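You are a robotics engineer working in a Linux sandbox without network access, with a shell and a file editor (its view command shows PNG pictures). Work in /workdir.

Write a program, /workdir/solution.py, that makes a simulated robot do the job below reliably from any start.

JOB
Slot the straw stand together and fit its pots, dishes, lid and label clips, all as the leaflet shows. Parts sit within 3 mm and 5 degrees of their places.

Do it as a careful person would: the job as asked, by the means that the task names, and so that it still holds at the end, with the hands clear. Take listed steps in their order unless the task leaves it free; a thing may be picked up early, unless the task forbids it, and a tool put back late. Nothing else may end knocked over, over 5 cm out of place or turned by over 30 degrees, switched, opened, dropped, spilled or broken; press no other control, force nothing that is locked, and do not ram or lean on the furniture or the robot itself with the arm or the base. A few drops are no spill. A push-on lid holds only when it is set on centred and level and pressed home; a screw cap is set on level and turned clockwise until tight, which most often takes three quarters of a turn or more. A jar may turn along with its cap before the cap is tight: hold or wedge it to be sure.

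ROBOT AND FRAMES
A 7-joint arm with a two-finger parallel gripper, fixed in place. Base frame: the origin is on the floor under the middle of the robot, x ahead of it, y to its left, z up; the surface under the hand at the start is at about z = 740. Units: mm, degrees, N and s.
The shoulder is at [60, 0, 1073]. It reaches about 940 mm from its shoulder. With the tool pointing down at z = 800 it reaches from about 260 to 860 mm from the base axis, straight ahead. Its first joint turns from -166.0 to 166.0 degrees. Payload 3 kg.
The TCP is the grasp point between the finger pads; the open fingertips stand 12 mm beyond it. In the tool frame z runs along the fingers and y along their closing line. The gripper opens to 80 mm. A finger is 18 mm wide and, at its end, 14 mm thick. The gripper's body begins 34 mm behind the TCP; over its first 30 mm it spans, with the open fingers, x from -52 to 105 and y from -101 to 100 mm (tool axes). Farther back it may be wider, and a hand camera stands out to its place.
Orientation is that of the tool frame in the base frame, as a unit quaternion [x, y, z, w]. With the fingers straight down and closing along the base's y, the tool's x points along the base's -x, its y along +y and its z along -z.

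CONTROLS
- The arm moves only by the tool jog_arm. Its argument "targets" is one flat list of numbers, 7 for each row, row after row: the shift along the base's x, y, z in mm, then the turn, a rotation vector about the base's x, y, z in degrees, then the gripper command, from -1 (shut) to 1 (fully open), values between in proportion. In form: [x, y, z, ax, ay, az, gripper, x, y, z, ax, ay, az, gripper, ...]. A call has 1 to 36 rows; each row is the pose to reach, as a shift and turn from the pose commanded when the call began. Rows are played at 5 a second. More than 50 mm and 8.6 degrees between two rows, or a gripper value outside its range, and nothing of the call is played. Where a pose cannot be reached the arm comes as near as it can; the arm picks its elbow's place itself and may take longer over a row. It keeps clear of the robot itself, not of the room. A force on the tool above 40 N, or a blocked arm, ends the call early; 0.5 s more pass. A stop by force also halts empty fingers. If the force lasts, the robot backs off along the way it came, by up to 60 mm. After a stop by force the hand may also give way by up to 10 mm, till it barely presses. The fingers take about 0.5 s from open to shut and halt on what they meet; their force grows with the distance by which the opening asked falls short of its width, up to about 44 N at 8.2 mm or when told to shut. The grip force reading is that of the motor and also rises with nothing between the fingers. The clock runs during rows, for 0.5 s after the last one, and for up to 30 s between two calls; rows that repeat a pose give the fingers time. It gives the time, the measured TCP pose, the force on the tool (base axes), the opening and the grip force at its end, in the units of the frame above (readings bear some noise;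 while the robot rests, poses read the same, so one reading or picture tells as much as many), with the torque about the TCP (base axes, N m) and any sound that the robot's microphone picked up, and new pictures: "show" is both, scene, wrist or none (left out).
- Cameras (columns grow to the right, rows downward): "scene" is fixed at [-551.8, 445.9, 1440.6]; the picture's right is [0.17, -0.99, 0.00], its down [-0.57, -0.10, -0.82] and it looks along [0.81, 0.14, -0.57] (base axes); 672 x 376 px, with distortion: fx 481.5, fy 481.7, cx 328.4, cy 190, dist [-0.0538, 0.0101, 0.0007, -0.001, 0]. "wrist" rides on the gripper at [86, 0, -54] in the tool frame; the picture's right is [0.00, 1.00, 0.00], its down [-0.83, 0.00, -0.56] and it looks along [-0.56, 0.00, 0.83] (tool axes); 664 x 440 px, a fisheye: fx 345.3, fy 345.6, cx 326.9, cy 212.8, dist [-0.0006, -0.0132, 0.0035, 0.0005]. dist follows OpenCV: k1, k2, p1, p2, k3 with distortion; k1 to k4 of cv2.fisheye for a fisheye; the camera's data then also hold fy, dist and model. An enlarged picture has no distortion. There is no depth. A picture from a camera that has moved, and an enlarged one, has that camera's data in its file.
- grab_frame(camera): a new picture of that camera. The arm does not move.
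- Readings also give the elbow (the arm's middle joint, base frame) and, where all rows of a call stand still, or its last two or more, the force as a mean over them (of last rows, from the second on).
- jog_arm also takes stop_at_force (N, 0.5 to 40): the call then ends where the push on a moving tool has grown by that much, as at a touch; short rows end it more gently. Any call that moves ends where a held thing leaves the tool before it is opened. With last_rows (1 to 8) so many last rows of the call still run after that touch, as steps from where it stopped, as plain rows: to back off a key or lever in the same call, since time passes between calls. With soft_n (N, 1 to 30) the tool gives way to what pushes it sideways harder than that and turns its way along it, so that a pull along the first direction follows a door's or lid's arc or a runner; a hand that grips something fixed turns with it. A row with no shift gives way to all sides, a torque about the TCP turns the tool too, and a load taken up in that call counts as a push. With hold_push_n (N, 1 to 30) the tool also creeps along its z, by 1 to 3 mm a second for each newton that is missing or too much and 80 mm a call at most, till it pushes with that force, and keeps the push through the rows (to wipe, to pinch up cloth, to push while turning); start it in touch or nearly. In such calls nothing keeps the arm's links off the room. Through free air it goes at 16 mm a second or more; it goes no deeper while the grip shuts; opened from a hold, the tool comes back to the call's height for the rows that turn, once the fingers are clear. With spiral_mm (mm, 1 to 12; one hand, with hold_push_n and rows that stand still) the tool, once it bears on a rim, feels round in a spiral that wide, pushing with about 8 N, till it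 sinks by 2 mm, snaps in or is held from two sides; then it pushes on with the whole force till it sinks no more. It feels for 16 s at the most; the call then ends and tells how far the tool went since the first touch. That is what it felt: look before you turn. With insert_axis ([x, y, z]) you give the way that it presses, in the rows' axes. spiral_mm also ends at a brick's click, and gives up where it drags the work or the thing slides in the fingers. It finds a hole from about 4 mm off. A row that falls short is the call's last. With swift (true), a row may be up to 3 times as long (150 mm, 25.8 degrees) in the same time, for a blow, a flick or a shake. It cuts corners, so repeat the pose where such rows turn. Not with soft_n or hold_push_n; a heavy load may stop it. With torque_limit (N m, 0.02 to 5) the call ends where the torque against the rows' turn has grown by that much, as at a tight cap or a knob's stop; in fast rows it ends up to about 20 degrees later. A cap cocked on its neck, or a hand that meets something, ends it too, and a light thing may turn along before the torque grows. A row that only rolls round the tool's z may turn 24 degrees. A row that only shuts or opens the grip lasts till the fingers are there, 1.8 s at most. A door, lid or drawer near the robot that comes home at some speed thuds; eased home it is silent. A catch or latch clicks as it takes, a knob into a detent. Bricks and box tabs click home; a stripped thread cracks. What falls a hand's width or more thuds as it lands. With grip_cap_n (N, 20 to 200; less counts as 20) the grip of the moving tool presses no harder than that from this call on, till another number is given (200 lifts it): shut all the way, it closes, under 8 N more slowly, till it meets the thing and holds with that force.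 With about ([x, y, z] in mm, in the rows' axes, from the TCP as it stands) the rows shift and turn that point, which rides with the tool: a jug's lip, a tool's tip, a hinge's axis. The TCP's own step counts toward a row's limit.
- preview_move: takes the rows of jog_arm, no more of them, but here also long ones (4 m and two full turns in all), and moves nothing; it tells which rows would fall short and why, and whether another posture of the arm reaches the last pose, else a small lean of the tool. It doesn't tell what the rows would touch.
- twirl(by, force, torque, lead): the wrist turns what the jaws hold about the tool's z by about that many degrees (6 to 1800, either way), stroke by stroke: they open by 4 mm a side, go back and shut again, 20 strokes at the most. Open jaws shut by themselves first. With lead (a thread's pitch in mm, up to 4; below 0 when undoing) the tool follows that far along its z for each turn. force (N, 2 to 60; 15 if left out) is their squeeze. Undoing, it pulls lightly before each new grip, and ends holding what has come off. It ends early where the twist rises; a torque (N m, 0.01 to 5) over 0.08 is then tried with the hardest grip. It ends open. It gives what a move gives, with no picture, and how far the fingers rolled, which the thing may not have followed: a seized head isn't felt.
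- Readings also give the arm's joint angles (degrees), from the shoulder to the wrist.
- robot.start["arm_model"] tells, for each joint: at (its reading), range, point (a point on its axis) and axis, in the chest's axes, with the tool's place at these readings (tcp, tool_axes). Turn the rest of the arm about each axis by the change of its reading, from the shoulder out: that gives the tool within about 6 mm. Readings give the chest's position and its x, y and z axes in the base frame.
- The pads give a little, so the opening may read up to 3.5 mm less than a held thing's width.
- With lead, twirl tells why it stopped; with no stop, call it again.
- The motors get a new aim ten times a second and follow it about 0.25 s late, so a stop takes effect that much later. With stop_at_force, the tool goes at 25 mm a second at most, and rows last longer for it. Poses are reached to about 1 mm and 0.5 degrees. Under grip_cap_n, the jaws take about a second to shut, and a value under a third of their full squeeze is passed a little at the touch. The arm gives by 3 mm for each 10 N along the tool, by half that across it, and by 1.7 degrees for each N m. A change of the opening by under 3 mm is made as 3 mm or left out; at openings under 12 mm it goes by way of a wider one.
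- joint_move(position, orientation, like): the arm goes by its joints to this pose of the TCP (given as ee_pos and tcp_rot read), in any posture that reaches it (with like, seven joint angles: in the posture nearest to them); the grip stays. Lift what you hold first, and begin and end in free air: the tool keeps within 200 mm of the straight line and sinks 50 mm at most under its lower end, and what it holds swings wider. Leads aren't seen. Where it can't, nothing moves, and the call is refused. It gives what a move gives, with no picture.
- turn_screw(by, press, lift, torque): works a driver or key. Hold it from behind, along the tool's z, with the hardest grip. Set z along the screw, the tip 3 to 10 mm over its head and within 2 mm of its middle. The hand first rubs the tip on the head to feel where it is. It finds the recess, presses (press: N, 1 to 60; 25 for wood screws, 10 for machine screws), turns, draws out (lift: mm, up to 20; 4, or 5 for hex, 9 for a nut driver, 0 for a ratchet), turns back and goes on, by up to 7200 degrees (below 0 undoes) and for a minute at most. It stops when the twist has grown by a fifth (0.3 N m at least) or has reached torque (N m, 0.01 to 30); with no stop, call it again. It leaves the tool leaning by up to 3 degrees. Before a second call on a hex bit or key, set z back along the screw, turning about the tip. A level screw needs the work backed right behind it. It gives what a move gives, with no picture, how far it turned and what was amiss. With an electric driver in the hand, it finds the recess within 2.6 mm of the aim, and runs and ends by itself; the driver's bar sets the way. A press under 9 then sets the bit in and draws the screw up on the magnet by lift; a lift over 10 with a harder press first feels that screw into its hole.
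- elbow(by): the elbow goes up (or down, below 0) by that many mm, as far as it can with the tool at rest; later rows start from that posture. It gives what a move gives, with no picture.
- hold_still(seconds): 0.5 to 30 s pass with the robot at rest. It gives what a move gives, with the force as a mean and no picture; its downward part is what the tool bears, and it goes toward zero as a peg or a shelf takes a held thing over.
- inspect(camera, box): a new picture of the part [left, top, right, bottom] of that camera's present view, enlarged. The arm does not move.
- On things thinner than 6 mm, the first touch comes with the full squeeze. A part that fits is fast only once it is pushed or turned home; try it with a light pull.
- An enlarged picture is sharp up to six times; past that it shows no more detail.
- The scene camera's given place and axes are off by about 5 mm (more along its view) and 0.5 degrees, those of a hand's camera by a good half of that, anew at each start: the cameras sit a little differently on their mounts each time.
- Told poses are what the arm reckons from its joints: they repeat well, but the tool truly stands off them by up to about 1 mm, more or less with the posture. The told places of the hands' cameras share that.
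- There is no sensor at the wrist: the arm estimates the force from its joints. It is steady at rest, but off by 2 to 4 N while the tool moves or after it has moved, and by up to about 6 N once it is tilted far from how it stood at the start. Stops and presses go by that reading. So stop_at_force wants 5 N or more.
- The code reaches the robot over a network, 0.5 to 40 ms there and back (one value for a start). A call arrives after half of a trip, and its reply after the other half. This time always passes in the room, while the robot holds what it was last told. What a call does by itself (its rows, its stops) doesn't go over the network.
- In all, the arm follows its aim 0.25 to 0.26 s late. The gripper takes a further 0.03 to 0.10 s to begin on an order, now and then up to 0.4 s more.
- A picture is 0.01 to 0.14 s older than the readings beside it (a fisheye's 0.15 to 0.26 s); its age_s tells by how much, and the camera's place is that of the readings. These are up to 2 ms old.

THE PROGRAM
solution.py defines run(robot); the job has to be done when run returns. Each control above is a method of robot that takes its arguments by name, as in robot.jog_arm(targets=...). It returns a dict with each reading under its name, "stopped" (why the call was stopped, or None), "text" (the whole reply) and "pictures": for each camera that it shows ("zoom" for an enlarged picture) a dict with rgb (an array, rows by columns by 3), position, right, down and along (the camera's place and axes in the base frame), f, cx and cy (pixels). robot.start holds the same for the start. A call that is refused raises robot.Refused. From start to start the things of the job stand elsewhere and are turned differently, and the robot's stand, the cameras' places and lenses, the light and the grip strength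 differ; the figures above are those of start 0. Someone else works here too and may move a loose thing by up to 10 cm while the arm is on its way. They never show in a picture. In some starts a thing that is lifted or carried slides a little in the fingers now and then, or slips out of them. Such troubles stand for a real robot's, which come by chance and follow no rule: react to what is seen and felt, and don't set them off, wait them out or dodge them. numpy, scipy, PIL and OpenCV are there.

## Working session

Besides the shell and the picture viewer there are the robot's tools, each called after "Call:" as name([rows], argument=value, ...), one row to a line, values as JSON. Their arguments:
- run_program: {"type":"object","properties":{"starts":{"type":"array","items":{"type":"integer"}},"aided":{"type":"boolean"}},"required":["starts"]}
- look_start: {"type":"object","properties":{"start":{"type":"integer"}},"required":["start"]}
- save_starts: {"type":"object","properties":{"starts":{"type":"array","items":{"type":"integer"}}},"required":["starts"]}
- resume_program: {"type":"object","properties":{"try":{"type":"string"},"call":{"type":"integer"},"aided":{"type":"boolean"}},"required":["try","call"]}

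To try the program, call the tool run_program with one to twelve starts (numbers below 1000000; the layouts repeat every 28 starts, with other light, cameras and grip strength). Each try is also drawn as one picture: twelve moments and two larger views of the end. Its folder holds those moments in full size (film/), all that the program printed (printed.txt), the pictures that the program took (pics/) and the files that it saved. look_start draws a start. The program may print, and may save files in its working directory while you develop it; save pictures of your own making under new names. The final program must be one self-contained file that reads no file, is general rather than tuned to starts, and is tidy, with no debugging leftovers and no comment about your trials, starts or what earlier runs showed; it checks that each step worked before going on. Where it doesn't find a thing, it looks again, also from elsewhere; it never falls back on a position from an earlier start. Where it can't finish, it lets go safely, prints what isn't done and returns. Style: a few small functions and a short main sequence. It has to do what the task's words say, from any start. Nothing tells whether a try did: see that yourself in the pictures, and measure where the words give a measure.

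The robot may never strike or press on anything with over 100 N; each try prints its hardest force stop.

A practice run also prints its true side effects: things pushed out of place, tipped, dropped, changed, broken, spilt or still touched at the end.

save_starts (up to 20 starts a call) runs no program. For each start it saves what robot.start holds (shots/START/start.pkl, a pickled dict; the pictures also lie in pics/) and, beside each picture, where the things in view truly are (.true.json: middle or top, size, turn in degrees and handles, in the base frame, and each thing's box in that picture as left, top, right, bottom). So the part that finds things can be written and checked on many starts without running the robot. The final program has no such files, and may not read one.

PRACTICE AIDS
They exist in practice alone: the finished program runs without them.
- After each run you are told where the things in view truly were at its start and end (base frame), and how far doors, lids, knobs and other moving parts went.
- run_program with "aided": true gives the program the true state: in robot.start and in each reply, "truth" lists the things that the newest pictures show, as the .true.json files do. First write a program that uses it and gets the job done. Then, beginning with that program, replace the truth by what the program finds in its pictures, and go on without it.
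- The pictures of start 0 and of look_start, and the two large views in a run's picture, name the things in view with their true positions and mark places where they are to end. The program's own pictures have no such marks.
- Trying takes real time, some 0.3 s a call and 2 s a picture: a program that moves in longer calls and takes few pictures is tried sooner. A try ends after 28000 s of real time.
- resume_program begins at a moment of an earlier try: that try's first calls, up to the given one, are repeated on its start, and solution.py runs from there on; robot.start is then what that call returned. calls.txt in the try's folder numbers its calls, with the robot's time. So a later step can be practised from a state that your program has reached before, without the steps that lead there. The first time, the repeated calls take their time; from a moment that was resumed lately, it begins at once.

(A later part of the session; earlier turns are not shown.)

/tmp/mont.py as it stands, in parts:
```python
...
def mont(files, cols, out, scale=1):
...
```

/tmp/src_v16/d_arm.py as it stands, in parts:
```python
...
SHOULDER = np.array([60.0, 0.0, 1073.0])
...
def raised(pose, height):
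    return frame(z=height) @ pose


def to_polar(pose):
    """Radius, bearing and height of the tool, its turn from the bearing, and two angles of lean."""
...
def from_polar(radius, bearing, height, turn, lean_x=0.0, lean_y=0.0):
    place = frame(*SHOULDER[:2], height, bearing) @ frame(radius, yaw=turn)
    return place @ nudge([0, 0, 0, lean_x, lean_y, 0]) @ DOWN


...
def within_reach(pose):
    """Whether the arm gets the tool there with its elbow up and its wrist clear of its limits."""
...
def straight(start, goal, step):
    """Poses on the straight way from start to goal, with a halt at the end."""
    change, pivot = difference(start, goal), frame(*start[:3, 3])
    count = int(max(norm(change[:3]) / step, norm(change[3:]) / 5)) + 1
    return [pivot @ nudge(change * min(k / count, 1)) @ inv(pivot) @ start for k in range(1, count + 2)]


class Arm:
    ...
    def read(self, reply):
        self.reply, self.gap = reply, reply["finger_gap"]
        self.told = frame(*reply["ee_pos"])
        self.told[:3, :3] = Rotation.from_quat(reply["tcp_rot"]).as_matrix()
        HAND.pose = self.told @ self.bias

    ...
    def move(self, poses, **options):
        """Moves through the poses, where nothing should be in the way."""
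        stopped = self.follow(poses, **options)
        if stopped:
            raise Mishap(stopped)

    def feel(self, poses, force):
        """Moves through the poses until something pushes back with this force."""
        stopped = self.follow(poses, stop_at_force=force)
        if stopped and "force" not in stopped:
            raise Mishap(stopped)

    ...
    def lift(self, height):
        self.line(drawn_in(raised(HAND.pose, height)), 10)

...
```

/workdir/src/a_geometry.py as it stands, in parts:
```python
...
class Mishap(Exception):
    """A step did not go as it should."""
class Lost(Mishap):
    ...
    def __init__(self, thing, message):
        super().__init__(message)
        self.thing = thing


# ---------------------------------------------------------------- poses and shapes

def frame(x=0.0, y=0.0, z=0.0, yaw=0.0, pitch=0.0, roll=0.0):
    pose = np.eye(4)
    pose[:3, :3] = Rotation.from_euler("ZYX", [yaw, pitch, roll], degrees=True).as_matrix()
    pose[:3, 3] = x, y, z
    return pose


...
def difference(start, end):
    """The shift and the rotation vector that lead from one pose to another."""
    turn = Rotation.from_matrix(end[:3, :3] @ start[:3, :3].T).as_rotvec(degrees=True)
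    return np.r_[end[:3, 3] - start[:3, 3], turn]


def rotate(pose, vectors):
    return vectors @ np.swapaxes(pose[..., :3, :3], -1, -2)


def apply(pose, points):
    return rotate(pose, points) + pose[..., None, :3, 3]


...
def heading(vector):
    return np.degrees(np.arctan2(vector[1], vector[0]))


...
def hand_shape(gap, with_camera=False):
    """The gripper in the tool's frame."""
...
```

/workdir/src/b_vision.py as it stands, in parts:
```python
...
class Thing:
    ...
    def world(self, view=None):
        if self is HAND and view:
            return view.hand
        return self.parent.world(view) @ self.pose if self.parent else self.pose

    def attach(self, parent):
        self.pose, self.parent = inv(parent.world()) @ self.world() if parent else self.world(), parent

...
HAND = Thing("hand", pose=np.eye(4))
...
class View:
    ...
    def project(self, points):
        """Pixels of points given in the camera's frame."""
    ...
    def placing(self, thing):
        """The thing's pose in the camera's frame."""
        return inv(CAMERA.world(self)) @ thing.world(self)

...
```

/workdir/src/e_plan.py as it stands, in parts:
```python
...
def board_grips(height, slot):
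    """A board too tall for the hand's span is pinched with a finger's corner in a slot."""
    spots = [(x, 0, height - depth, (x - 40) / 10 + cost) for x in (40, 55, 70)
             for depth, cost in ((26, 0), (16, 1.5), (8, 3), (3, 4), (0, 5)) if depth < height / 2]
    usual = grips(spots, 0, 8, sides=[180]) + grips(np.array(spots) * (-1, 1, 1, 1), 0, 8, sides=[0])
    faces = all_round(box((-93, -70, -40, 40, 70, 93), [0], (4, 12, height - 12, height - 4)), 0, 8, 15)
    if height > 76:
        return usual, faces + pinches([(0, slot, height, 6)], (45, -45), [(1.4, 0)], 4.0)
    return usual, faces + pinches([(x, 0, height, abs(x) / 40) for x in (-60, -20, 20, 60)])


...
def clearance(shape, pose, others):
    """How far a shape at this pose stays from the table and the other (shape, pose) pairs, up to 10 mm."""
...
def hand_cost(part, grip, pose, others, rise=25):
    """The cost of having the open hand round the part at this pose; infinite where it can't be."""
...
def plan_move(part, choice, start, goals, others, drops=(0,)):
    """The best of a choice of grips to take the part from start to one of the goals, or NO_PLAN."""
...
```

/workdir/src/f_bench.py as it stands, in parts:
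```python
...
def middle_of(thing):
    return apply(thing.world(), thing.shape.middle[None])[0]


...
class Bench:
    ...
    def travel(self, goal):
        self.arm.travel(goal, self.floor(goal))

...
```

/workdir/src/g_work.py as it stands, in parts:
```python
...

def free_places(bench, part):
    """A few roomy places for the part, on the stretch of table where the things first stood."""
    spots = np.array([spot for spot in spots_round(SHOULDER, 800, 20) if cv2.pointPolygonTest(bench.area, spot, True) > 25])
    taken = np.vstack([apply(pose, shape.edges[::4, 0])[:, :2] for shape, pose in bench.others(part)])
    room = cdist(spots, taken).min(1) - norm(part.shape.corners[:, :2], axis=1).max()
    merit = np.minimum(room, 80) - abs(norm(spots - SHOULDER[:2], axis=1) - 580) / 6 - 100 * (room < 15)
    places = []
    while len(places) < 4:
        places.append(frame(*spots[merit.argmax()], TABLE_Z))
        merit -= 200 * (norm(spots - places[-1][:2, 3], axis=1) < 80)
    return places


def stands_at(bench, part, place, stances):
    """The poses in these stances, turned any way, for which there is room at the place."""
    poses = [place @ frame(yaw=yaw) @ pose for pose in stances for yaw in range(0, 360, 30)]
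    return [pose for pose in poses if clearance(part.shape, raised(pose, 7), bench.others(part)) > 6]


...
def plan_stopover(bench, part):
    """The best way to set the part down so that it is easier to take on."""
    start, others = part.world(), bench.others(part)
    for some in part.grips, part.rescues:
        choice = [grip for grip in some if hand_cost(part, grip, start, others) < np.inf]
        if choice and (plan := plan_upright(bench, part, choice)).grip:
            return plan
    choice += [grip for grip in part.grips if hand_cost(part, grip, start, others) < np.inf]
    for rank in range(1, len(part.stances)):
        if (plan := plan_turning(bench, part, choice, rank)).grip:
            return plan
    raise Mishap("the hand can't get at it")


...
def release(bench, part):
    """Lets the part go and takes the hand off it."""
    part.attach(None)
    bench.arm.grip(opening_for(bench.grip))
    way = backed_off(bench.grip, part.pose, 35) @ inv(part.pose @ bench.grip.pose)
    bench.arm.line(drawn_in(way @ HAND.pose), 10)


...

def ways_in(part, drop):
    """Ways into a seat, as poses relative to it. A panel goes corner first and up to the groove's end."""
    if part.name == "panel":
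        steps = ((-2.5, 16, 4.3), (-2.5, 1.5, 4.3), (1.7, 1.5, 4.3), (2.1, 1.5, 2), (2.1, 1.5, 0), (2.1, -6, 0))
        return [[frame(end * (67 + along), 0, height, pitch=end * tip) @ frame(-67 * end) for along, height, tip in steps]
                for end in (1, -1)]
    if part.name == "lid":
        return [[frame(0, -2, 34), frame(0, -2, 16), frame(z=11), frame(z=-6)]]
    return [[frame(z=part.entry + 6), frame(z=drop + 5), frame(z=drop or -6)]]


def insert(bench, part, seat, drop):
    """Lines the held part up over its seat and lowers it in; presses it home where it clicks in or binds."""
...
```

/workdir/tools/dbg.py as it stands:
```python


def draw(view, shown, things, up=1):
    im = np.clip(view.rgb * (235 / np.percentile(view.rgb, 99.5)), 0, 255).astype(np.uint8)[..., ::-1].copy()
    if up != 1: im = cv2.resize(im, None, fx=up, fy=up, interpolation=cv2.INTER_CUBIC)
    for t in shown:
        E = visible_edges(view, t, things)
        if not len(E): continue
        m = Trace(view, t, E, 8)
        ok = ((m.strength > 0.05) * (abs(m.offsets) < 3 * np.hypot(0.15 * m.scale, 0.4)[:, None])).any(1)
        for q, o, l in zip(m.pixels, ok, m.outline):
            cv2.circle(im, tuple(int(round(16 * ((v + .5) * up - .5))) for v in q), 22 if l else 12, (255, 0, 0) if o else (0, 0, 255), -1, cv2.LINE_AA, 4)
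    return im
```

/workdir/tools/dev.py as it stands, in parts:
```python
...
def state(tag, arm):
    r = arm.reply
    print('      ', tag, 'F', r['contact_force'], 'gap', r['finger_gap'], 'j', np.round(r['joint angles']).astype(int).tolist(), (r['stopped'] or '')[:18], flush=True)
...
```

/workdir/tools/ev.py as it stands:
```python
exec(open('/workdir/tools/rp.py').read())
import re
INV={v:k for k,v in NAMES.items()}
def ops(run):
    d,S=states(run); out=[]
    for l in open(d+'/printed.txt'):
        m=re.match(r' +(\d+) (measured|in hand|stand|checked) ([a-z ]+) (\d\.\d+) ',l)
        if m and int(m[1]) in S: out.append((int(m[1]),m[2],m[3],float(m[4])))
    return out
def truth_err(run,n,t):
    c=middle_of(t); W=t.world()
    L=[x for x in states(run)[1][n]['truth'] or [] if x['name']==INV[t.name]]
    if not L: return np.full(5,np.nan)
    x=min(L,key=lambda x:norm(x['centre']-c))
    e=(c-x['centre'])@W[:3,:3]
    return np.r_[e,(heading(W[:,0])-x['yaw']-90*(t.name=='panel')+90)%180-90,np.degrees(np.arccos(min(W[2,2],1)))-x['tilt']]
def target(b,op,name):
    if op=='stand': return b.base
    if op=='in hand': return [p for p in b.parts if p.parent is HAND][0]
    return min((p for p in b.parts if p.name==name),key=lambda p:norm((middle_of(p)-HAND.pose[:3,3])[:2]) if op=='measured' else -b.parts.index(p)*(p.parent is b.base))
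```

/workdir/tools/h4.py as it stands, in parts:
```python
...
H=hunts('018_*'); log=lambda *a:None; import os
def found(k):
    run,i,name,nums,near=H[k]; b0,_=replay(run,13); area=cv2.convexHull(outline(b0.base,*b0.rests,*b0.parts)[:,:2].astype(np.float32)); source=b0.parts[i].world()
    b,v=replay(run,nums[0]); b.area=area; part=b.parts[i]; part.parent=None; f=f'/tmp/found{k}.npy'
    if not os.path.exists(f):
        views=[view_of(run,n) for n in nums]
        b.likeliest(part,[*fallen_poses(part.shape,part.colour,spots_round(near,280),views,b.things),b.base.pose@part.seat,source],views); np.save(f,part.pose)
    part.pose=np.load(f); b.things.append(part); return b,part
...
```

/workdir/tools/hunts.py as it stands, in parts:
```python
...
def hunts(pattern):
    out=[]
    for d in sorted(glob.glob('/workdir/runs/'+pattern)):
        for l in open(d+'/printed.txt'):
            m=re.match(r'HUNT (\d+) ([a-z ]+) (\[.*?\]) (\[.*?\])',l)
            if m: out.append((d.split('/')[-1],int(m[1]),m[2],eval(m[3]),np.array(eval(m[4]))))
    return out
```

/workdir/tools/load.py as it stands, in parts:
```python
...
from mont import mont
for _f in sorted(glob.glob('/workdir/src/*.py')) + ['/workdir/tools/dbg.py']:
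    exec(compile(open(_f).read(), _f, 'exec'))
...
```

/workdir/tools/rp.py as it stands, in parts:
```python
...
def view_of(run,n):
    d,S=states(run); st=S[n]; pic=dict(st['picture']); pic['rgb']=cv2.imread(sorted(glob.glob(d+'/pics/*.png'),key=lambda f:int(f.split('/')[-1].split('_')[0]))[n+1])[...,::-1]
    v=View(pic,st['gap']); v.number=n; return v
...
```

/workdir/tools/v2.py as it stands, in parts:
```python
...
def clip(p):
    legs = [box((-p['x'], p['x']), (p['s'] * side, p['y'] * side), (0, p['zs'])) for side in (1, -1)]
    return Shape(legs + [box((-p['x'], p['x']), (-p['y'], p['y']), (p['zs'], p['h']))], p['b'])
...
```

```bash
cd /workdir && ls runs/019_start56 | grep -v '^d[0-9]' ; tools/lg.sh '019_*'; tail -3 runs/019_start56/printed.txt | cut -c1-300; ls tools; cat tools/hunts.py tools/h3.py tools/h4.py
```

```text
calls.txt
film
film.png
pics
printed.txt
solution.py
states.pkl
----- 019_start56
 == panel fit 0.3 8 [18. 0. 66.] 0 [641. 73. 814. 132. 0. 5.] [602. 57. 814. 57. 0. 5.]
 25 in hand panel 0.99 [-1.73 -0.02 -0.38 -0.25 -0.68 -0.69] t=222
 == tall board fit 0.0 8 [40. 0. 94.] 0 [663. 30. 842. 104. 0. 0.] [623. 52. 852. -27. -0. -0.]
 lowered [-0.51 0.37 40.2 -0.1 -0.23 0.12] F [-0.9, -0.1, -1.1] gap 7.9 j [16, 32, 39, 110, -28, 47, 47] stopped in row 18:
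 == medium board fit 10.0 8 [40. 0. 63.] 26 [615. 29. 811. 106. 0. 0.] [653. 57. 821. -32. 0. 0.]
 lowered [ 0.32 -0.02 30.31 -0.13 -0.25 0.11] F [-0.7, 0.6, 0.7] gap 7.7 j [28, 40, 33, 102, -29, 47, 51] stopped in row 18:
 pressed [ 0.22 -0.22 26.31 -0.11 -0.36 0.11] F [-1.4, 0.9, -0.5] gap 7.7 j [28, 40, 32, 102, -30, 47, 51]
 == low board fit 5.8 8 [40. 0. 36.] 0 [564. 28. 784. 107. 0. 0.] [679. 60. 794. -36. 0. -0.]
 TRUTH low board held off [ 1. 1. -3.] at [436.0, 602.0, 917.0] yaw -156.0 tilt 4 believed 0 pic 41
 41 in hand low board 1.00 [ 2.43 -0.4 3.99 -0.95 4.41 -0.4 ] t=344
 == lid fit 3.6 17 [ 0. 0. 28.] 0 [374. 50. 768. 153. 0. 10.] [735. 55. 824. 60. -0. 10.]
 pressed [ 0.71 2.3 -1.71 0.48 0.21 -0.08] F [-0.3, 0.6, 0.9] gap 16.9 j [36, 61, 33, 68, -40, 68, -40] stopped in row 7:
 == yellow clip fit 0.0 15 [ 0. 0. 28.] 0 [680. 92. 768. -38. 0. 0.] [620. 52. 894. 152. -0. 0.]
 EVENT call 339 t=662 stopped in row 4: the held thing left the tool; the commanded pose is now the measured one [] [34.3, 679.1, 792.9] gap 2.0
yellow clip: stopped in row 4: the held thing left the tool; the commanded pose is now the measured one
 TRUTH yellow clip off [ 1. -1. -24.] at [35.0, 679.0, 757.0] yaw -125.0 tilt 0 believed 0 pic 76
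 pose 0.94 340 [ 34. 678. 755.] 1.0
 pose 0.94 340 [ 34. 678. 755.] 1.0
 pose 0.71 68 [ 34. 678. 755.] -1.0
 pose 0.71 69 [ 34. 678. 755.] -1.0
 pose 0.54 -200 [ 33. 677. 771.] -0.95
 pose 0.56 -114 [ 35. 679. 759.] 0.99
 pose 0.5 -272 [ 33. 678. 769.] -0.95
 pose 0.5 -226 [ 33. 682. 770.] -0.96
 pose 0.51 -204 [ 34. 680. 787.] 1.0
 pose 0.42 -109 [440. 493. 883.] 1.0
 pose 0.94 339 [ 34. 678. 755.] 1.0
 pose 0.97 405 [ 34. 678. 757.] 1.0
 pose 0.97 414 [ 34. 678. 757.] 1.0
 pose 0.7 107 [ 34. 678. 757.] -1.0
 pose 0.69 95 [ 34. 678. 757.] -1.0
 83 located yellow clip 0.97 [ 33.73 678.24 756.53 0.2 ] t=714
 == yellow clip fit 0.0 15 [ 0. 0. 28.] 0 [679. 92. 768. 143. -0. 0.] [620. 52. 894. 152. -0. 0.]
 86 in hand yellow clip 1.00 [ 0.83 -1.31 -1.72 0.1 0.47 -0.29] t=738
real 1371 s {'jog_arm': 1026, 'hold_still': 132, 'grab_frame': 39, 'inspect': 98}
----- 019_start57
 == tall board fit 0.0 8 [40. 0. 94.] 0 [756. 20. 842. 125. -0. 0.] [594. 45. 852. -88. -0. -0.]
 lowered [-0.52 1.27 40.74 -0.36 -0.21 -0.21] F [-2.2, 1.4, 1.5] gap 8.1 j [39, 22, 7, 118, -5, 41, 92] stopped in row 19:
 pressed [-2.92 3.57 37.75 -0.34 -0.47 -0.21] F [-3.2, 1.6, 3.0] gap 8.1 j [39, 22, 6, 118, -5, 40, 93] stopped in row 6:
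 32 in hand tall board 1.00 [-1.89 -0.11 -0.67 0.03 -1.03 0.02] t=265
 == lid stopover 1.0 4.0 17 [ 0. 0. 28.] 0 [500. 41. 768. -37. 0. 0.] [555. 64. 768. -64. -0. 0.]
 == yellow clip fit 0.0 15 [ 0. 0. 28.] 0 [700. 78. 768. -16. 0. -0.] [594. 45. 894. 91. 0. -0.]
real 1335 s {'jog_arm': 1030, 'hold_still': 126, 'grab_frame': 30, 'inspect': 84}
   88 checked yellow clip 0.99 [ 0.59 -0.37  0.21 -0.    0.01 -0.02] t=758
real 1371 s {'jog_arm': 1026, 'hold_still': 132, 'grab_frame': 39, 'inspect': 98}
                                                                                                                                                                                                                                                                                                            
dbg.py
dev.py
devlib.py
drop.py
e1.py
e2.py
e3.py
e4.py
e5.py
e5.sh
e6.py
e7.py
e8.py
ev.py
fk.py
h1.py
h2.py
h3.py
h4.py
hunts.py
layouts.py
lg.sh
load.py
mk.sh
mkdev.sh
mont.py
rect.py
rp.py
t1.py
t10.py
t11.py
t2.py
t3.py
t4.py
t5.py
t6.py
t7.py
t8.py
t9.py
tr.py
v1.py
v2.py
x1.py
x2.py
x3.py
x4.py
x5.py
exec(open('/workdir/tools/ev.py').read())
def hunts(pattern):
    out=[]
    for d in sorted(glob.glob('/workdir/runs/'+pattern)):
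        for l in open(d+'/printed.txt'):
            m=re.match(r'HUNT (\d+) ([a-z ]+) (\[.*?\]) (\[.*?\])',l)
            if m: out.append((d.split('/')[-1],int(m[1]),m[2],eval(m[3]),np.array(eval(m[4]))))
    return out
# offline: find each dropped part in its wide views, then plan the whole rescue
exec(open('/workdir/tools/hunts.py').read())
H=hunts('018_*'); log=lambda *a:None
for k in eval(sys.argv[1]):
    run,i,name,nums,near=H[k]; b,v=replay(run,nums[0]); views=[view_of(run,n) for n in nums]; part=b.parts[i]
    b0,_=replay(run,13); area=cv2.convexHull(outline(b0.base,*b0.rests,*b0.parts)[:,:2].astype(np.float32)); source=part.world(); b,v=replay(run,nums[0]); b.area=area
    t0=time.time(); before=part.pose; part.parent=None
    share=b.likeliest(part,[*fallen_poses(part.shape,part.colour,spots_round(near,280),views,b.things),b.base.pose@part.seat,source],views)
    T=[x for n in nums for x in states(run)[1][n]['truth'] or [] if x['name']==INV[part.name]]
    x=min(T,key=lambda x:norm(middle_of(part)-x['centre'])) if T else None
    e=(norm(middle_of(part)-x['centre']),np.degrees(np.arccos(np.clip(part.pose[2,2],-1,1)))-x['tilt']) if x else (np.nan,np.nan)
    out='%d %s tilt %s share %.2f err %.0f,%.0f %.0fs:'%(k,name,x and x['tilt'],share,*e,time.time()-t0); b.things.append(part)
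    if e[0]<8:
      with b.foreseen(b.parts[0]):
        for _ in range(5):
            t0=time.time()
            if b.is_home(part): out+=' home'; break
            try: p=plan_next(b,part)
            except Mishap: out+=' STUCK %.0fs'%(time.time()-t0); break
            L=lambda T:np.degrees(np.arccos(-T[2,2]))
            out+=' | %s c%.0f w%.0f %.0f>%.0f %.0fs'%('fit' if p.seat is not None else 'z%.1f'%p.goal[2,2],p.cost,p.grip.width,L(part.world()@p.grip.pose),L(p.goal@p.grip.pose),time.time()-t0)
            if p.seat is not None: break
            part.pose=p.goal
    print(out,flush=True)
exec(open('/workdir/tools/hunts.py').read())
from collections import Counter
H=hunts('018_*'); log=lambda *a:None; import os
def found(k):
    run,i,name,nums,near=H[k]; b0,_=replay(run,13); area=cv2.convexHull(outline(b0.base,*b0.rests,*b0.parts)[:,:2].astype(np.float32)); source=b0.parts[i].world()
    b,v=replay(run,nums[0]); b.area=area; part=b.parts[i]; part.parent=None; f=f'/tmp/found{k}.npy'
    if not os.path.exists(f):
        views=[view_of(run,n) for n in nums]
        b.likeliest(part,[*fallen_poses(part.shape,part.colour,spots_round(near,280),views,b.things),b.base.pose@part.seat,source],views); np.save(f,part.pose)
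    part.pose=np.load(f); b.things.append(part); return b,part
if __name__=='__main__':
  for k in eval(sys.argv[1]):
    b,part=found(k); C=Counter(); best={}
    print(k,part.name,'x',part.pose[2,0].round(2),'z',part.pose[2,2].round(2),'low',(outline(part)[:,2].min()-740).round(1),'r',to_polar(part.pose)[0].round())
    for g in part.rescues:
        tool=part.pose@g.pose
        if not g.push or tool[2,2]>-0.3: continue
        if not (within_reach(tool) and within_reach(raised(tool,25))): C['reach']+=1; continue
        hand=hand_shape(round(opening_for(g)),True)
        r={'table':clearance(hand,tool,[])}
        for t in b.things: r[t.name+'*'*(t is part)]=min(r.get(t.name+'*'*(t is part),10),clearance(hand,frame(z=500)@tool,[(t.shape,frame(z=500)@t.world())]))
        bad=tuple(n for n,c in r.items() if c<=1.8); C[bad]+=1; best[bad]=max(best.get(bad,-99),min(r.values()))
    print('   ',[(n,c,round(float(best.get(n,0)),1)) for n,c in C.most_common() if len(n)<2 or n=='reach'])
```

```bash
cd /workdir && cat tools/ev.py tools/mont.py tools/rp.py | head -80; time python3 tools/h4.py '[0,10,18,26,37,43,54,55]'
```

```text
exec(open('/workdir/tools/rp.py').read())
import re
INV={v:k for k,v in NAMES.items()}
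def ops(run):
    d,S=states(run); out=[]
    for l in open(d+'/printed.txt'):
        m=re.match(r' +(\d+) (measured|in hand|stand|checked) ([a-z ]+) (\d\.\d+) ',l)
        if m and int(m[1]) in S: out.append((int(m[1]),m[2],m[3],float(m[4])))
    return out
def truth_err(run,n,t):
    c=middle_of(t); W=t.world()
    L=[x for x in states(run)[1][n]['truth'] or [] if x['name']==INV[t.name]]
    if not L: return np.full(5,np.nan)
    x=min(L,key=lambda x:norm(x['centre']-c))
    e=(c-x['centre'])@W[:3,:3]
    return np.r_[e,(heading(W[:,0])-x['yaw']-90*(t.name=='panel')+90)%180-90,np.degrees(np.arccos(min(W[2,2],1)))-x['tilt']]
def target(b,op,name):
    if op=='stand': return b.base
    if op=='in hand': return [p for p in b.parts if p.parent is HAND][0]
    return min((p for p in b.parts if p.name==name),key=lambda p:norm((middle_of(p)-HAND.pose[:3,3])[:2]) if op=='measured' else -b.parts.index(p)*(p.parent is b.base))
import sys, cv2, numpy as np
def mont(files, cols, out, scale=1):
    ims=[cv2.imread(f) if isinstance(f,str) else f for f in files]
    h=max(i.shape[0] for i in ims); w=max(i.shape[1] for i in ims)
    rows=(len(ims)+cols-1)//cols
    M=np.zeros((rows*h,cols*w,3),np.uint8)
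    for k,i in enumerate(ims):
        M[k//cols*h:k//cols*h+i.shape[0],k%cols*w:k%cols*w+i.shape[1]]=i
    if scale!=1: M=cv2.resize(M,None,fx=scale,fy=scale,interpolation=cv2.INTER_AREA if scale<1 else cv2.INTER_CUBIC)
    cv2.imwrite(out,M)
if __name__=='__main__':
    mont(sys.argv[3:],int(sys.argv[2]),sys.argv[1])
exec(open('/workdir/tools/load.py').read()); exec(open('/workdir/tools/layouts.py').read())
class R: pass
_B={}
def bench_for(s):
    if s not in _B:
        r=R(); r.start=pickle.load(open(f'/workdir/shots/{s%28 if s%28<20 else 0}/start.pkl','rb')); _B[s]=Bench(r)
    return _B[s]
_S={}
def states(run):
    d=glob.glob(f'/workdir/runs/{run}')[0]
    if d not in _S: _S[d]=pickle.load(open(d+'/states.pkl','rb'))
    return d,_S[d]
def view_of(run,n):
    d,S=states(run); st=S[n]; pic=dict(st['picture']); pic['rgb']=cv2.imread(sorted(glob.glob(d+'/pics/*.png'),key=lambda f:int(f.split('/')[-1].split('_')[0]))[n+1])[...,::-1]
    v=View(pic,st['gap']); v.number=n; return v
def replay(run,n):
    d,S=states(run); st=S[n]; b=bench_for(0)
    every=[b.base,b.leaflet]+b.rests+b.parts; b.things=[]
    for t,(pose,par,known) in zip(every,st['things']):
        t.pose=pose; t.parent=HAND if par=='hand' else None if par is None else every[par]
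        if known: b.things.append(t)
    CAMERA.pose,View.cast,HAND.pose=st['camera'],st['cast'],st['hand']
    return b,view_of(run,n)
0 low board x -0.01 z -0.02 low -0.9 r 527.0
    [('reach', 130, 0.0), (('board rest',), 76, -1.8)]
10 medium board x 0.13 z 0.34 low -0.5 r 662.0
    [('reach', 241, 0.0), (('panel',), 10, -12.5)]
18 low board x 0.07 z 0.31 low -1.3 r 602.0
    [('reach', 308, 0.0), (('table',), 8, -9.6), (('dish',), 6, -10.7)]
26 medium board x 0.0 z -0.46 low -1.6 r 606.0
    [('reach', 206, 0.0), (('table',), 116, -2.8)]
37 medium board x 0.01 z 0.16 low -1.1 r 728.0
    [('reach', 389, 0.0), (('tall board',), 2, -3.6)]
43 medium board x 0.11 z -0.12 low 0.3 r 737.0
    [('reach', 260, 0.0), (('panel',), 39, 1.2)]
54 panel x 0.05 z 0.05 low 6.1 r 544.0
    [('reach', 94, 0.0), (('panel*',), 2, -0.1), ((), 2, 1.8), (('panel rest',), 1, 1.5)]
55 tall board x 0.01 z -0.01 low 15.6 r 699.0
    [('reach', 12, 0.0)]
real	0m7.047s
user	0m7.098s
sys	0m0.079s
```

```bash
cd /workdir && cat > tools/h5.py <<'P'
__name__='x'
exec(open('/workdir/tools/h4.py').read())
sys.path.insert(0,'/workdir/tools'); from mont import mont
exec(open('/workdir/tools/dbg.py').read())
ims=[]
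for k in eval(sys.argv[1]):
    run,i,name,nums,near=H[k]; b,part=found(k); views=[view_of(run,n) for n in nums]
    def dist(v): return norm(v.project(apply(v.placing(part),part.shape.middle[None]))[0]-(330,170))
    v=min(views,key=dist); im=draw(v,[part],b.things); c=v.project(apply(v.placing(part),part.shape.middle[None]))[0].astype(int)
    x0=np.clip(c[0]-150,0,364); y0=np.clip(c[1]-120,0,200); im=im[y0:y0+240,x0:x0+300].copy(); cv2.putText(im,str(k),(5,20),0,0.7,(0,0,255),2); ims.append(im)
mont(ims,4,'/tmp/stuck.png',1.3)
P
python3 tools/h5.py '[0,10,18,26,37,43,54,55]'
```

```text
(no output)
```

View /tmp/stuck.png

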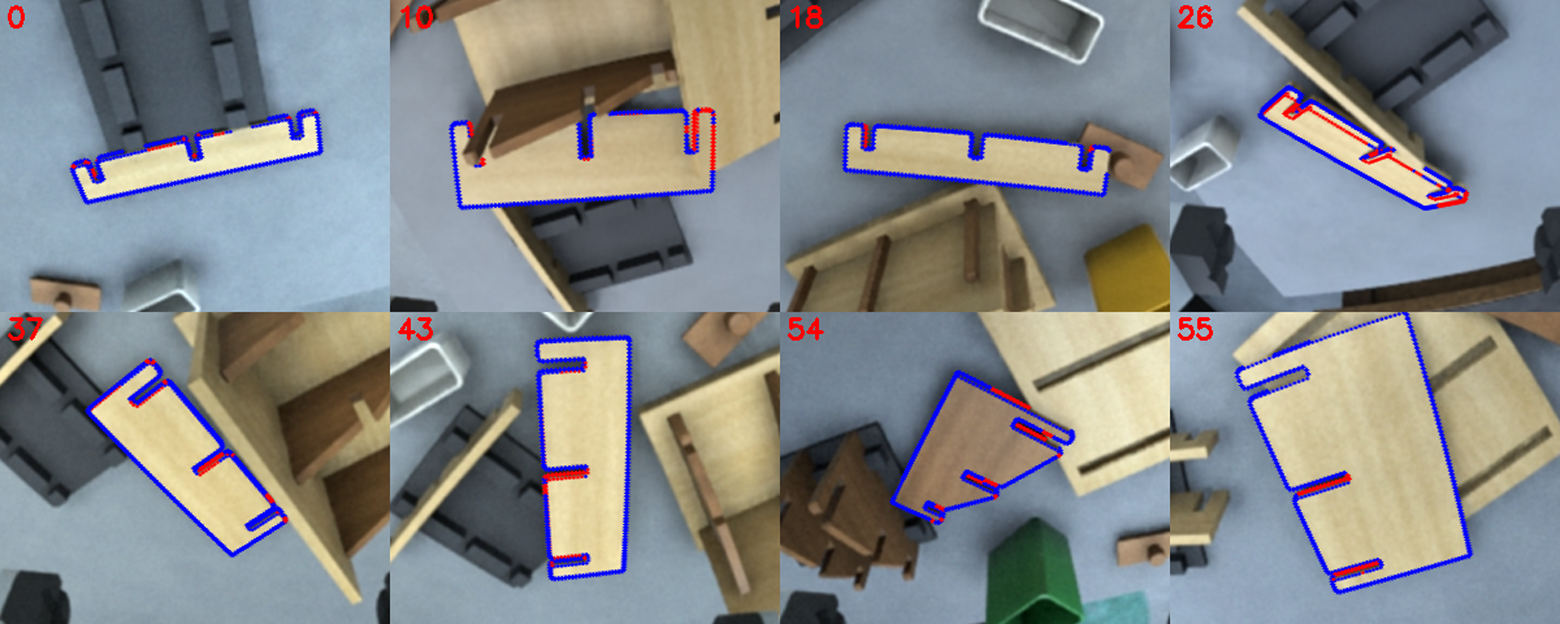

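```bash
cd /workdir && cp -r src /tmp/src_v19 && python3 - <<'P'
import re
def sub(f,a,b):
    s=open(f).read(); assert s.count(a)==1,(f,a,s.count(a)); open(f,'w').write(s.replace(a,b))
sub('src/a_geometry.py','''        self.thing = thing

''','''        self.thing = thing


class Stuck(Mishap):
    """A part lies so that no grip takes it."""

''')
sub('src/e_plan.py','for x in (-60, -20, 20, 60)])','for x in (-95, -60, -20, 20, 60, 95)])')
sub('src/g_work.py','''    raise Mishap("the hand can't get at it")
''','''    raise Stuck("the hand can't get at it")


def plan_drag(bench, part):
    """The poses between which the fingertips, laid on a part, best slide it to more room."""
    others, middle, shifts = bench.others(part), middle_of(part), []
    for length, angle in product((40, 80, 130), range(0, 360, 20)):
        way = [frame(*rotate(frame(yaw=angle), np.array([along, 0, 0]))) for along in np.arange(length, 0, -15)]
        end = way[0] @ part.world()
        spot = apply(end, part.shape.middle[None])[0, :2]
        if cv2.pointPolygonTest(bench.area, spot, True) > -20 and all(
                clearance(part.shape, raised(step @ part.world(), 4), others) > 0 for step in way):
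            room = cdist(apply(end, part.shape.edges[::4, 0])[:, :2], taken(bench, part)).min()
            shifts.append((length / 10 + abs(norm(spot - SHOULDER[:2]) - 560) / 8 - min(room, 60), way))
    for (_, way), turn in product(sorted(shifts, key=lambda entry: entry[0]), (60, 30, 90, 0, 120, -30, 150, -60)):
        tool = from_polar(*to_polar(frame(*middle + (0, 0, 16)))[:3], turn)
        if all(within_reach(step @ tool) and clearance(hand_shape(0, True), step @ tool, others) > 2 for step in [frame(), *way]):
            return tool, way[0]
    raise Mishap("it can't be slid free")
''')
sub('src/g_work.py','''def free_places(bench, part):''','''def taken(bench, part):
    """Points of the table that other things stand on or over."""
    return np.vstack([apply(pose, shape.edges[::4, 0])[:, :2] for shape, pose in bench.others(part)])


def free_places(bench, part):''')
sub('src/g_work.py','''    taken = np.vstack([apply(pose, shape.edges[::4, 0])[:, :2] for shape, pose in bench.others(part)])
    room = cdist(spots, taken).min(1)''','''    room = cdist(spots, taken(bench, part)).min(1)''')
sub('src/g_work.py','''def ways_in(part, drop):''','''def drag(bench, part):
    """Slides a part over the table with the tips of the shut fingers."""
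    arm, (tool, shift) = bench.arm, plan_drag(bench, part)
    arm.opening = 0
    bench.travel(raised(tool, part.shape.radius / 2))
    arm.feel(straight(HAND.pose, raised(tool, -10), 5), 6)
    state("touched %s %s" % (difference(tool, HAND.pose).round(1), shift[:2, 3].round()), arm)  #DBG
    part.pose = shift @ part.pose
    arm.move(straight(HAND.pose, shift @ HAND.pose, 7), hold_push_n=8)
    state("dragged %s" % difference(shift @ tool, HAND.pose).round(1), arm)  #DBG


def ways_in(part, drop):''')
sub('src/g_work.py','''        part.attach(None)
    bench.arm.lift(max(''','''        part.attach(None)
    if isinstance(trouble, Stuck):
        drag(bench, part)
    bench.arm.lift(max(''')
P
tools/mk.sh && cat tools/load.py | head -20 && python3 - <<'P'
s=open('/workdir/tools/h3.py').read()
s=s.replace('''            except Mishap: out+=' STUCK %.0fs'%(time.time()-t0); break''','''            except Stuck:
                out+=' STUCK %.0fs'%(time.time()-t0); t0=time.time()
                try: tool,sh=plan_drag(b,part)
                except Mishap: out+=' NODRAG'; break
                out+=' drag %s %.0fs'%(sh[:2,3].round(),time.time()-t0); part.pose=sh@part.pose
                fl=[frame(*middle_of(part)[:2],740,heading(part.pose[:,0]))@q for q in part.stances[-1]]; fl=min(fl,key=lambda q:norm(difference(q,part.pose)[3:]))
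                if clearance(part.shape,raised(fl,3),b.others(part))>1: part.pose=fl
                continue''')
open('/workdir/tools/h3.py','w').write(s)
P
export OMP_NUM_THREADS=1; (python3 tools/h3.py '[0,10,18,26]' & python3 tools/h3.py '[37,43,54,55]'; wait)
```

```text
import glob, sys, pickle, time
sys.path.insert(0, '/workdir/tools')
from mont import mont
for _f in sorted(glob.glob('/workdir/src/*.py')) + ['/workdir/tools/dbg.py']:
    exec(compile(open(_f).read(), _f, 'exec'))
np.set_printoptions(precision=2, suppress=True, linewidth=200)
def log(*w): print('    ', *w)
def note(tag, share, change, view, shown, bench): print('  ', tag, shown[0].name, round(share, 2), np.round(change, 2))
37 medium board tilt 81 share 0.94 err 1,-0 10s: STUCK 0s drag [-31. -26.] 0s STUCK 0s NODRAG
0 low board tilt 90 share 0.91 err 1,1 9s: | z0.0 c18 w36 45>45 5s | z1.0 c14 w8 65>25 3s | fit c6 w8 0>0 0s
43 medium board tilt 96 share 0.87 err 1,1 10s: STUCK 7s NODRAG
10 medium board tilt 70 share 0.86 err 2,0 10s: | z0.0 c22 w65 25>60 1s | fit c8 w8 70>20 0s
54 panel tilt 88 share 0.82 err 3,-1 11s: STUCK 1s NODRAG
18 low board tilt 72 share 0.89 err 1,1 10s: STUCK 1s NODRAG
55 tall board tilt 90 share 0.91 err 2,1 11s: STUCK 0s drag [-75. -27.] 0s | z0.0 c21 w74 45>45 0s | z1.0 c16 w8 45>45 0s | fit c0 w8 0>0 0s
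26 medium board tilt 111 share 0.85 err 3,6 8s: STUCK 0s drag [-38. -14.] 0s | z0.0 c19 w66 30>60 17s | z1.0 c18 w8 65>25 7s | fit c10 w8 0>0 1s
```

```bash
cd /workdir && cat > tools/h6.py <<'P'
__name__='x'
exec(open('/workdir/tools/h4.py').read())
for k in eval(sys.argv[1]):
    b,part=found(k); others=b.others(part); middle=middle_of(part)
    print(k,part.name,'z',middle[2].round(),'r',to_polar(frame(*middle))[0].round(),'area',round(cv2.pointPolygonTest(b.area,middle[:2],True)),'clear now',clearance(part.shape,raised(part.world(),4),others).round(1))
    for length in (40,80):
        o=[]
        for angle in range(0,360,20):
            way=[frame(*rotate(frame(yaw=angle),np.array([a,0,0]))) for a in np.arange(length,0,-15)]
            o.append(min(clearance(part.shape,raised(s@part.world(),4),others) for s in way))
        print('  ',np.round(o).astype(int))
    print('   hand',[round(clearance(hand_shape(0,True),from_polar(*to_polar(frame(*middle+(0,0,16)))[:3],t),others)) for t in range(-90,181,15)])
P
python3 tools/h6.py '[18,37,43,54]'
```

```text
18 low board z 755.0 r 604.0 area 148 clear now -3.7
   [ 3  2  2 -3 -4 -5 -4 -4 -4 -4 -4 -4 -4 -4 -4 -3 -1  2]
   [-1 -1 -4 -4 -5 -5 -5 -5 -5 -4 -4 -4 -4 -4 -4 -4 -4 -3]
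   hand [-7, -11, -8, -13, -10, -20, -21, -17, -14, -13, -9, -11, -10, -10, -11, -13, -10, -20, -21]
37 medium board z 749.0 r 747.0 area 50 clear now 0.4
   [-7 -7 -7 -4  2  3 -3 -5 -5 -4  0  3  2 -7 -6 -7 -7 -7]
   [-7 -7 -7 -5  2 -5 -5 -5 -5 -5 -5 -3 -4 -7 -7 -7 -7 -6]
   hand [-4, -4, -4, -12, -4, -4, -3, -4, -5, -19, -5, -4, 10, 10, 10, 10, 10, -2, -3]
43 medium board z 759.0 r 736.0 area 151 clear now 3.0
   [-4 -3 -5 -5 -5 -5 -4 -3 -4 -3 -4 -4 -4 -4 -4 -3 -2 -1]
   [-5 -5 -5 -5 -5 -4 -4 -4 -4 -4 -4 -4 -4 -7 -6 -7 -4 -4]
   hand [-1, 5, 10, 10, 1, -10, -14, -5, 5, 10, 10, 10, 10, 10, 10, 10, 1, -10, -14]
54 panel z 756.0 r 517.0 area 173 clear now 1.5
   [-1 -1 -4 -3 -4 -4 -4 -5 -7 -5 -6 -3 -5  0 -1 -1 -2 -2]
   [-3 -2 -5 -4 -6 -4 -5 -6 -6 -5 -4 -4 -6 -4 -2 -3 -4 -4]
   hand [-15, -10, -4, -14, -1, -9, -14, -16, -15, -7, 5, 10, -4, -14, -21, -14, -1, -9, -14]
```

```bash
cd /workdir && for d in runs/01[0-79]_*; do grep -H "left the tool" $d/printed.txt | grep EVENT | sed 's/; the commanded pose is now the measured one//' | cut -c1-200; done
```

```text
runs/016_start28/printed.txt:   EVENT call 56 t=130 stopped in row 3: the held thing left the tool [] [465.4, 540.0, 908.7] gap 0.0
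runs/016_start33/printed.txt:   EVENT call 119 t=223 stopped in row 3: the held thing left the tool [] [659.7, 276.2, 970.5] gap 0.0
runs/016_start36/printed.txt:   EVENT call 166 t=319 stopped in row 4: the held thing left the tool [] [753.9, 166.9, 809.1] gap 0.0
runs/016_start40/printed.txt:   EVENT call 93 t=192 stopped in row 4: the held thing left the tool [] [443.3, 337.8, 943.5] gap 0.0
runs/017_start32/printed.txt:   EVENT call 172 t=325 stopped in row 5: the held thing left the tool [] [737.9, 206.0, 937.6] gap 0.0
runs/019_start56/printed.txt:   EVENT call 339 t=662 stopped in row 4: the held thing left the tool [] [34.3, 679.1, 792.9] gap 2.0
```

```bash
cd /workdir && for d in 016_start28 016_start33 016_start36 016_start40 017_start32; do echo "--- $d"; grep -B4 -A3 "EVENT.*left the tool" runs/$d/printed.txt | sed 's/; the commanded pose is now the measured one//; s/  */ /g' | cut -c1-170; done; ls runs | cut -c1-3 | uniq -c | tr '\n' ' '
```

```text
--- 016_start28
 14 measured panel 1.00 [ 0.04 -0.45 0.04 -0.01 0. 0.03] t=116
 gripped F [0.3, 0.9, 0.8] gap 8.0 j [37, 72, 63, 79, -65, 68, -97] 
 15 in hand panel 0.99 [-1.21 -0.33 0.08 0.28 -0.29 0.17] t=128
 15 stand base 0.93 [-0.02 0.2 -0.26 -0.01] t=128
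 EVENT call 56 t=130 stopped in row 3: the held thing left the tool [] [465.4, 540.0, 908.7] gap 0.0
panel: stopped in row 3: the held thing left the tool
 TRUTH panel off [ -20. -29. -127.] at [419.0, 575.0, 762.0] yaw 119.0 tilt 90 believed 5 pic 16
 search panel [0.05 0.04 0.04 0.04] [746. 55. 807.] 76
--- 016_start33
 refresh dish 0.73 [-0.55 0.11 -0.46]
 == tall board plan_next 0.0 8 0.0 [ 40. 0. 112.] 0 [661. 25. 860. 135. 0. 0.] [617. 47. 869. 86. -0. -0.]
 30 measured tall board 1.00 [-0.87 0.04 0.06 -0. 0. 0.12] t=216
 gripped F [0.4, 0.5, 0.4] gap 7.9 j [37, 36, -14, 101, 12, 44, -142] 
 EVENT call 119 t=223 stopped in row 3: the held thing left the tool [] [659.7, 276.2, 970.5] gap 0.0
tall board: stopped in row 3: the held thing left the tool
 TRUTH tall board off [ 7. 0. -111.] at [628.0, 289.0, 808.0] yaw -20.0 tilt 0 believed 0 pic 31
 search tall board [0.42 0.42 0.25 0.25] [638. 27. 748.] 103
--- 016_start36
 refresh dish 0.88 [0.31 0.25 0.06]
 == low board plan_next 2.8 8 0.0 [40. 0. 36.] 0 [714. 14. 784. 144. 0. 0.] [606. 43. 794. 21. -0. 0.]
 39 measured low board 1.00 [-0.25 -0.1 0.05 0. -0. 0.06] t=314
 gripped F [-1.5, 0.3, 1.3] gap 7.4 j [17, 51, -4, 84, 4, 44, -147] 
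 EVENT call 166 t=319 stopped in row 4: the held thing left the tool [] [753.9, 166.9, 809.1] gap 0.0
low board: stopped in row 4: the held thing left the tool
 TRUTH low board off [ 4. 0. -25.] at [720.0, 181.0, 766.0] yaw -22.0 tilt 0 believed 0 pic 40
 search low board [0.23 0.23 0.15 0.14] [683. 15. 748.] 104
--- 016_start40
 refresh dish 0.89 [ 0.97 -3.02 0.33]
 == panel plan_next 0.0 8 0.0 [18. 0. 73.] 0 [511. 41. 821. 186. 0. 0.] [567. 15. 821. 133. -0. 0.]
 24 measured panel 1.00 [-0.22 -0.1 0.03 -0.01 0. 0.04] t=185
 gripped F [-0.5, 1.4, 1.0] gap 8.1 j [57, 21, -14, 135, 12, 25, -194] 
 EVENT call 93 t=192 stopped in row 4: the held thing left the tool [] [443.3, 337.8, 943.5] gap 0.0
panel: stopped in row 4: the held thing left the tool
 TRUTH panel off [ 1. -0. -122.] at [432.0, 325.0, 798.0] yaw -42.0 tilt 0 believed 0 pic 25
 search panel [0.12 0.11 0.1 0.1 ] [493. 42. 748.] 17
--- 017_start32
 refresh dish 0.96 [ 0.13 -0.39 -0.13]
 == low board plan_next 5.8 8 0.0 [40. 0. 36.] 0 [710. 17. 784. 101. 0. 0.] [589. 45. 794. 43. -0. 0.]
 41 measured low board 1.00 [-0.61 -0.19 0.07 0. -0. 0.01] t=318
 gripped F [-1.4, 1.7, 0.4] gap 7.3 j [22, 50, -6, 86, 7, 44, -105] 
 EVENT call 172 t=325 stopped in row 5: the held thing left the tool [] [737.9, 206.0, 937.6] gap 0.0
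low board: stopped in row 5: the held thing left the tool
 TRUTH low board off [ 50. 12. -154.] at [754.0, 203.0, 766.0] yaw -70.0 tilt 90 believed 0 pic 42
 search low board [0.23 0.22 0.17 0.16] [715. 12. 842.] 58
      1 002       1 003       1 004       1 005       1 006       8 007       1 008       1 009       1 010       1 011       4 012       6 013       4 014       1 015      10 016       4 017      12 018       2 019 
```

```bash
cd /workdir && cat > tools/h7.py <<'P'
__name__='x'
exec(open('/workdir/tools/h4.py').read())
for k in eval(sys.argv[1]):
    b,part=found(k); others=b.others(part); start=part.world()
    choice=[g for g in part.rescues if hand_cost(part,g,start,others)<np.inf]
    print(k,len(choice),[(g.pose[:3,3].round().tolist(),round(np.degrees(np.arccos(-(start@g.pose)[2,2])))) for g in choice][:10])
    for place in free_places(b,part):
        print(' place',place[:2,3].round(),to_polar(place)[0].round(),round(cdist(place[None,:2,3],taken(b,part)).min()),[len(stands_at(b,part,place,s)) for s in part.stances],[plan_move(part,choice,start,stands_at(b,part,place,s),others).cost for s in part.stances])
P
python3 tools/h7.py '[43]'; python3 - <<'P'
exec(open('/workdir/tools/hunts.py').read())
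H=hunts('018_*'); print([(k,h[2]) for k,h in enumerate(H)])
P
```

```text
43 8 [([-101.0, -13.0, 33.0], 11), ([-101.0, -13.0, 33.0], 11), ([-97.0, -14.0, 33.0], 25), ([-101.0, -15.0, 33.0], 11), ([-95.0, -13.0, 33.0], 9), ([-95.0, -13.0, 33.0], 9), ([-101.0, -15.0, 33.0], 11), ([-97.0, -16.0, 33.0], 25)]
 place [660. -20.] 600.0 51 [2, 24, 0] [inf, inf, inf]
 place [660. 160.] 621.0 52 [4, 24, 0] [inf, inf, inf]
 place [ 600. -180.] 569.0 39 [2, 16, 0] [inf, inf, inf]
 place [ 660. -100.] 608.0 39 [0, 20, 0] [inf, inf, inf]
[(0, 'low board'), (1, 'yellow clip'), (2, 'lid'), (3, 'dish'), (4, 'green pot'), (5, 'tall board'), (6, 'lid'), (7, 'dish'), (8, 'dish'), (9, 'yellow pot'), (10, 'medium board'), (11, 'panel'), (12, 'tall board'), (13, 'lid'), (14, 'green pot'), (15, 'dish'), (16, 'yellow pot'), (17, 'panel'), (18, 'low board'), (19, 'dish'), (20, 'dish'), (21, 'yellow pot'), (22, 'panel'), (23, 'tall board'), (24, 'dish'), (25, 'dish'), (26, 'medium board'), (27, 'dish'), (28, 'green pot'), (29, 'green clip'), (30, 'lid'), (31, 'low board'), (32, 'panel'), (33, 'tall board'), (34, 'dish'), (35, 'yellow clip'), (36, 'green pot'), (37, 'medium board'), (38, 'dish'), (39, 'yellow pot'), (40, 'lid'), (41, 'green clip'), (42, 'low board'), (43, 'medium board'), (44, 'green clip'), (45, 'dish'), (46, 'green pot'), (47, 'low board'), (48, 'medium board'), (49, 'lid'), (50, 'dish'), (51, 'yellow clip'), (52, 'yellow pot'), (53, 'low board'), (54, 'panel'), (55, 'tall board'), (56, 'green pot'), (57, 'yellow pot'), (58, 'dish'), (59, 'panel')]
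```

```bash
cd /workdir && python3 - <<'P'
import sys,glob
sys.path.insert(0,'tools'); from mont import mont
fs=[sorted(glob.glob(f'shots/{k}/pics/*scene*.png'))[0] for k in (0,3,5,8,11,14,16,19)]
mont(fs,3,'/tmp/scenes.png',0.8)
P
```

```text
(no output)
```

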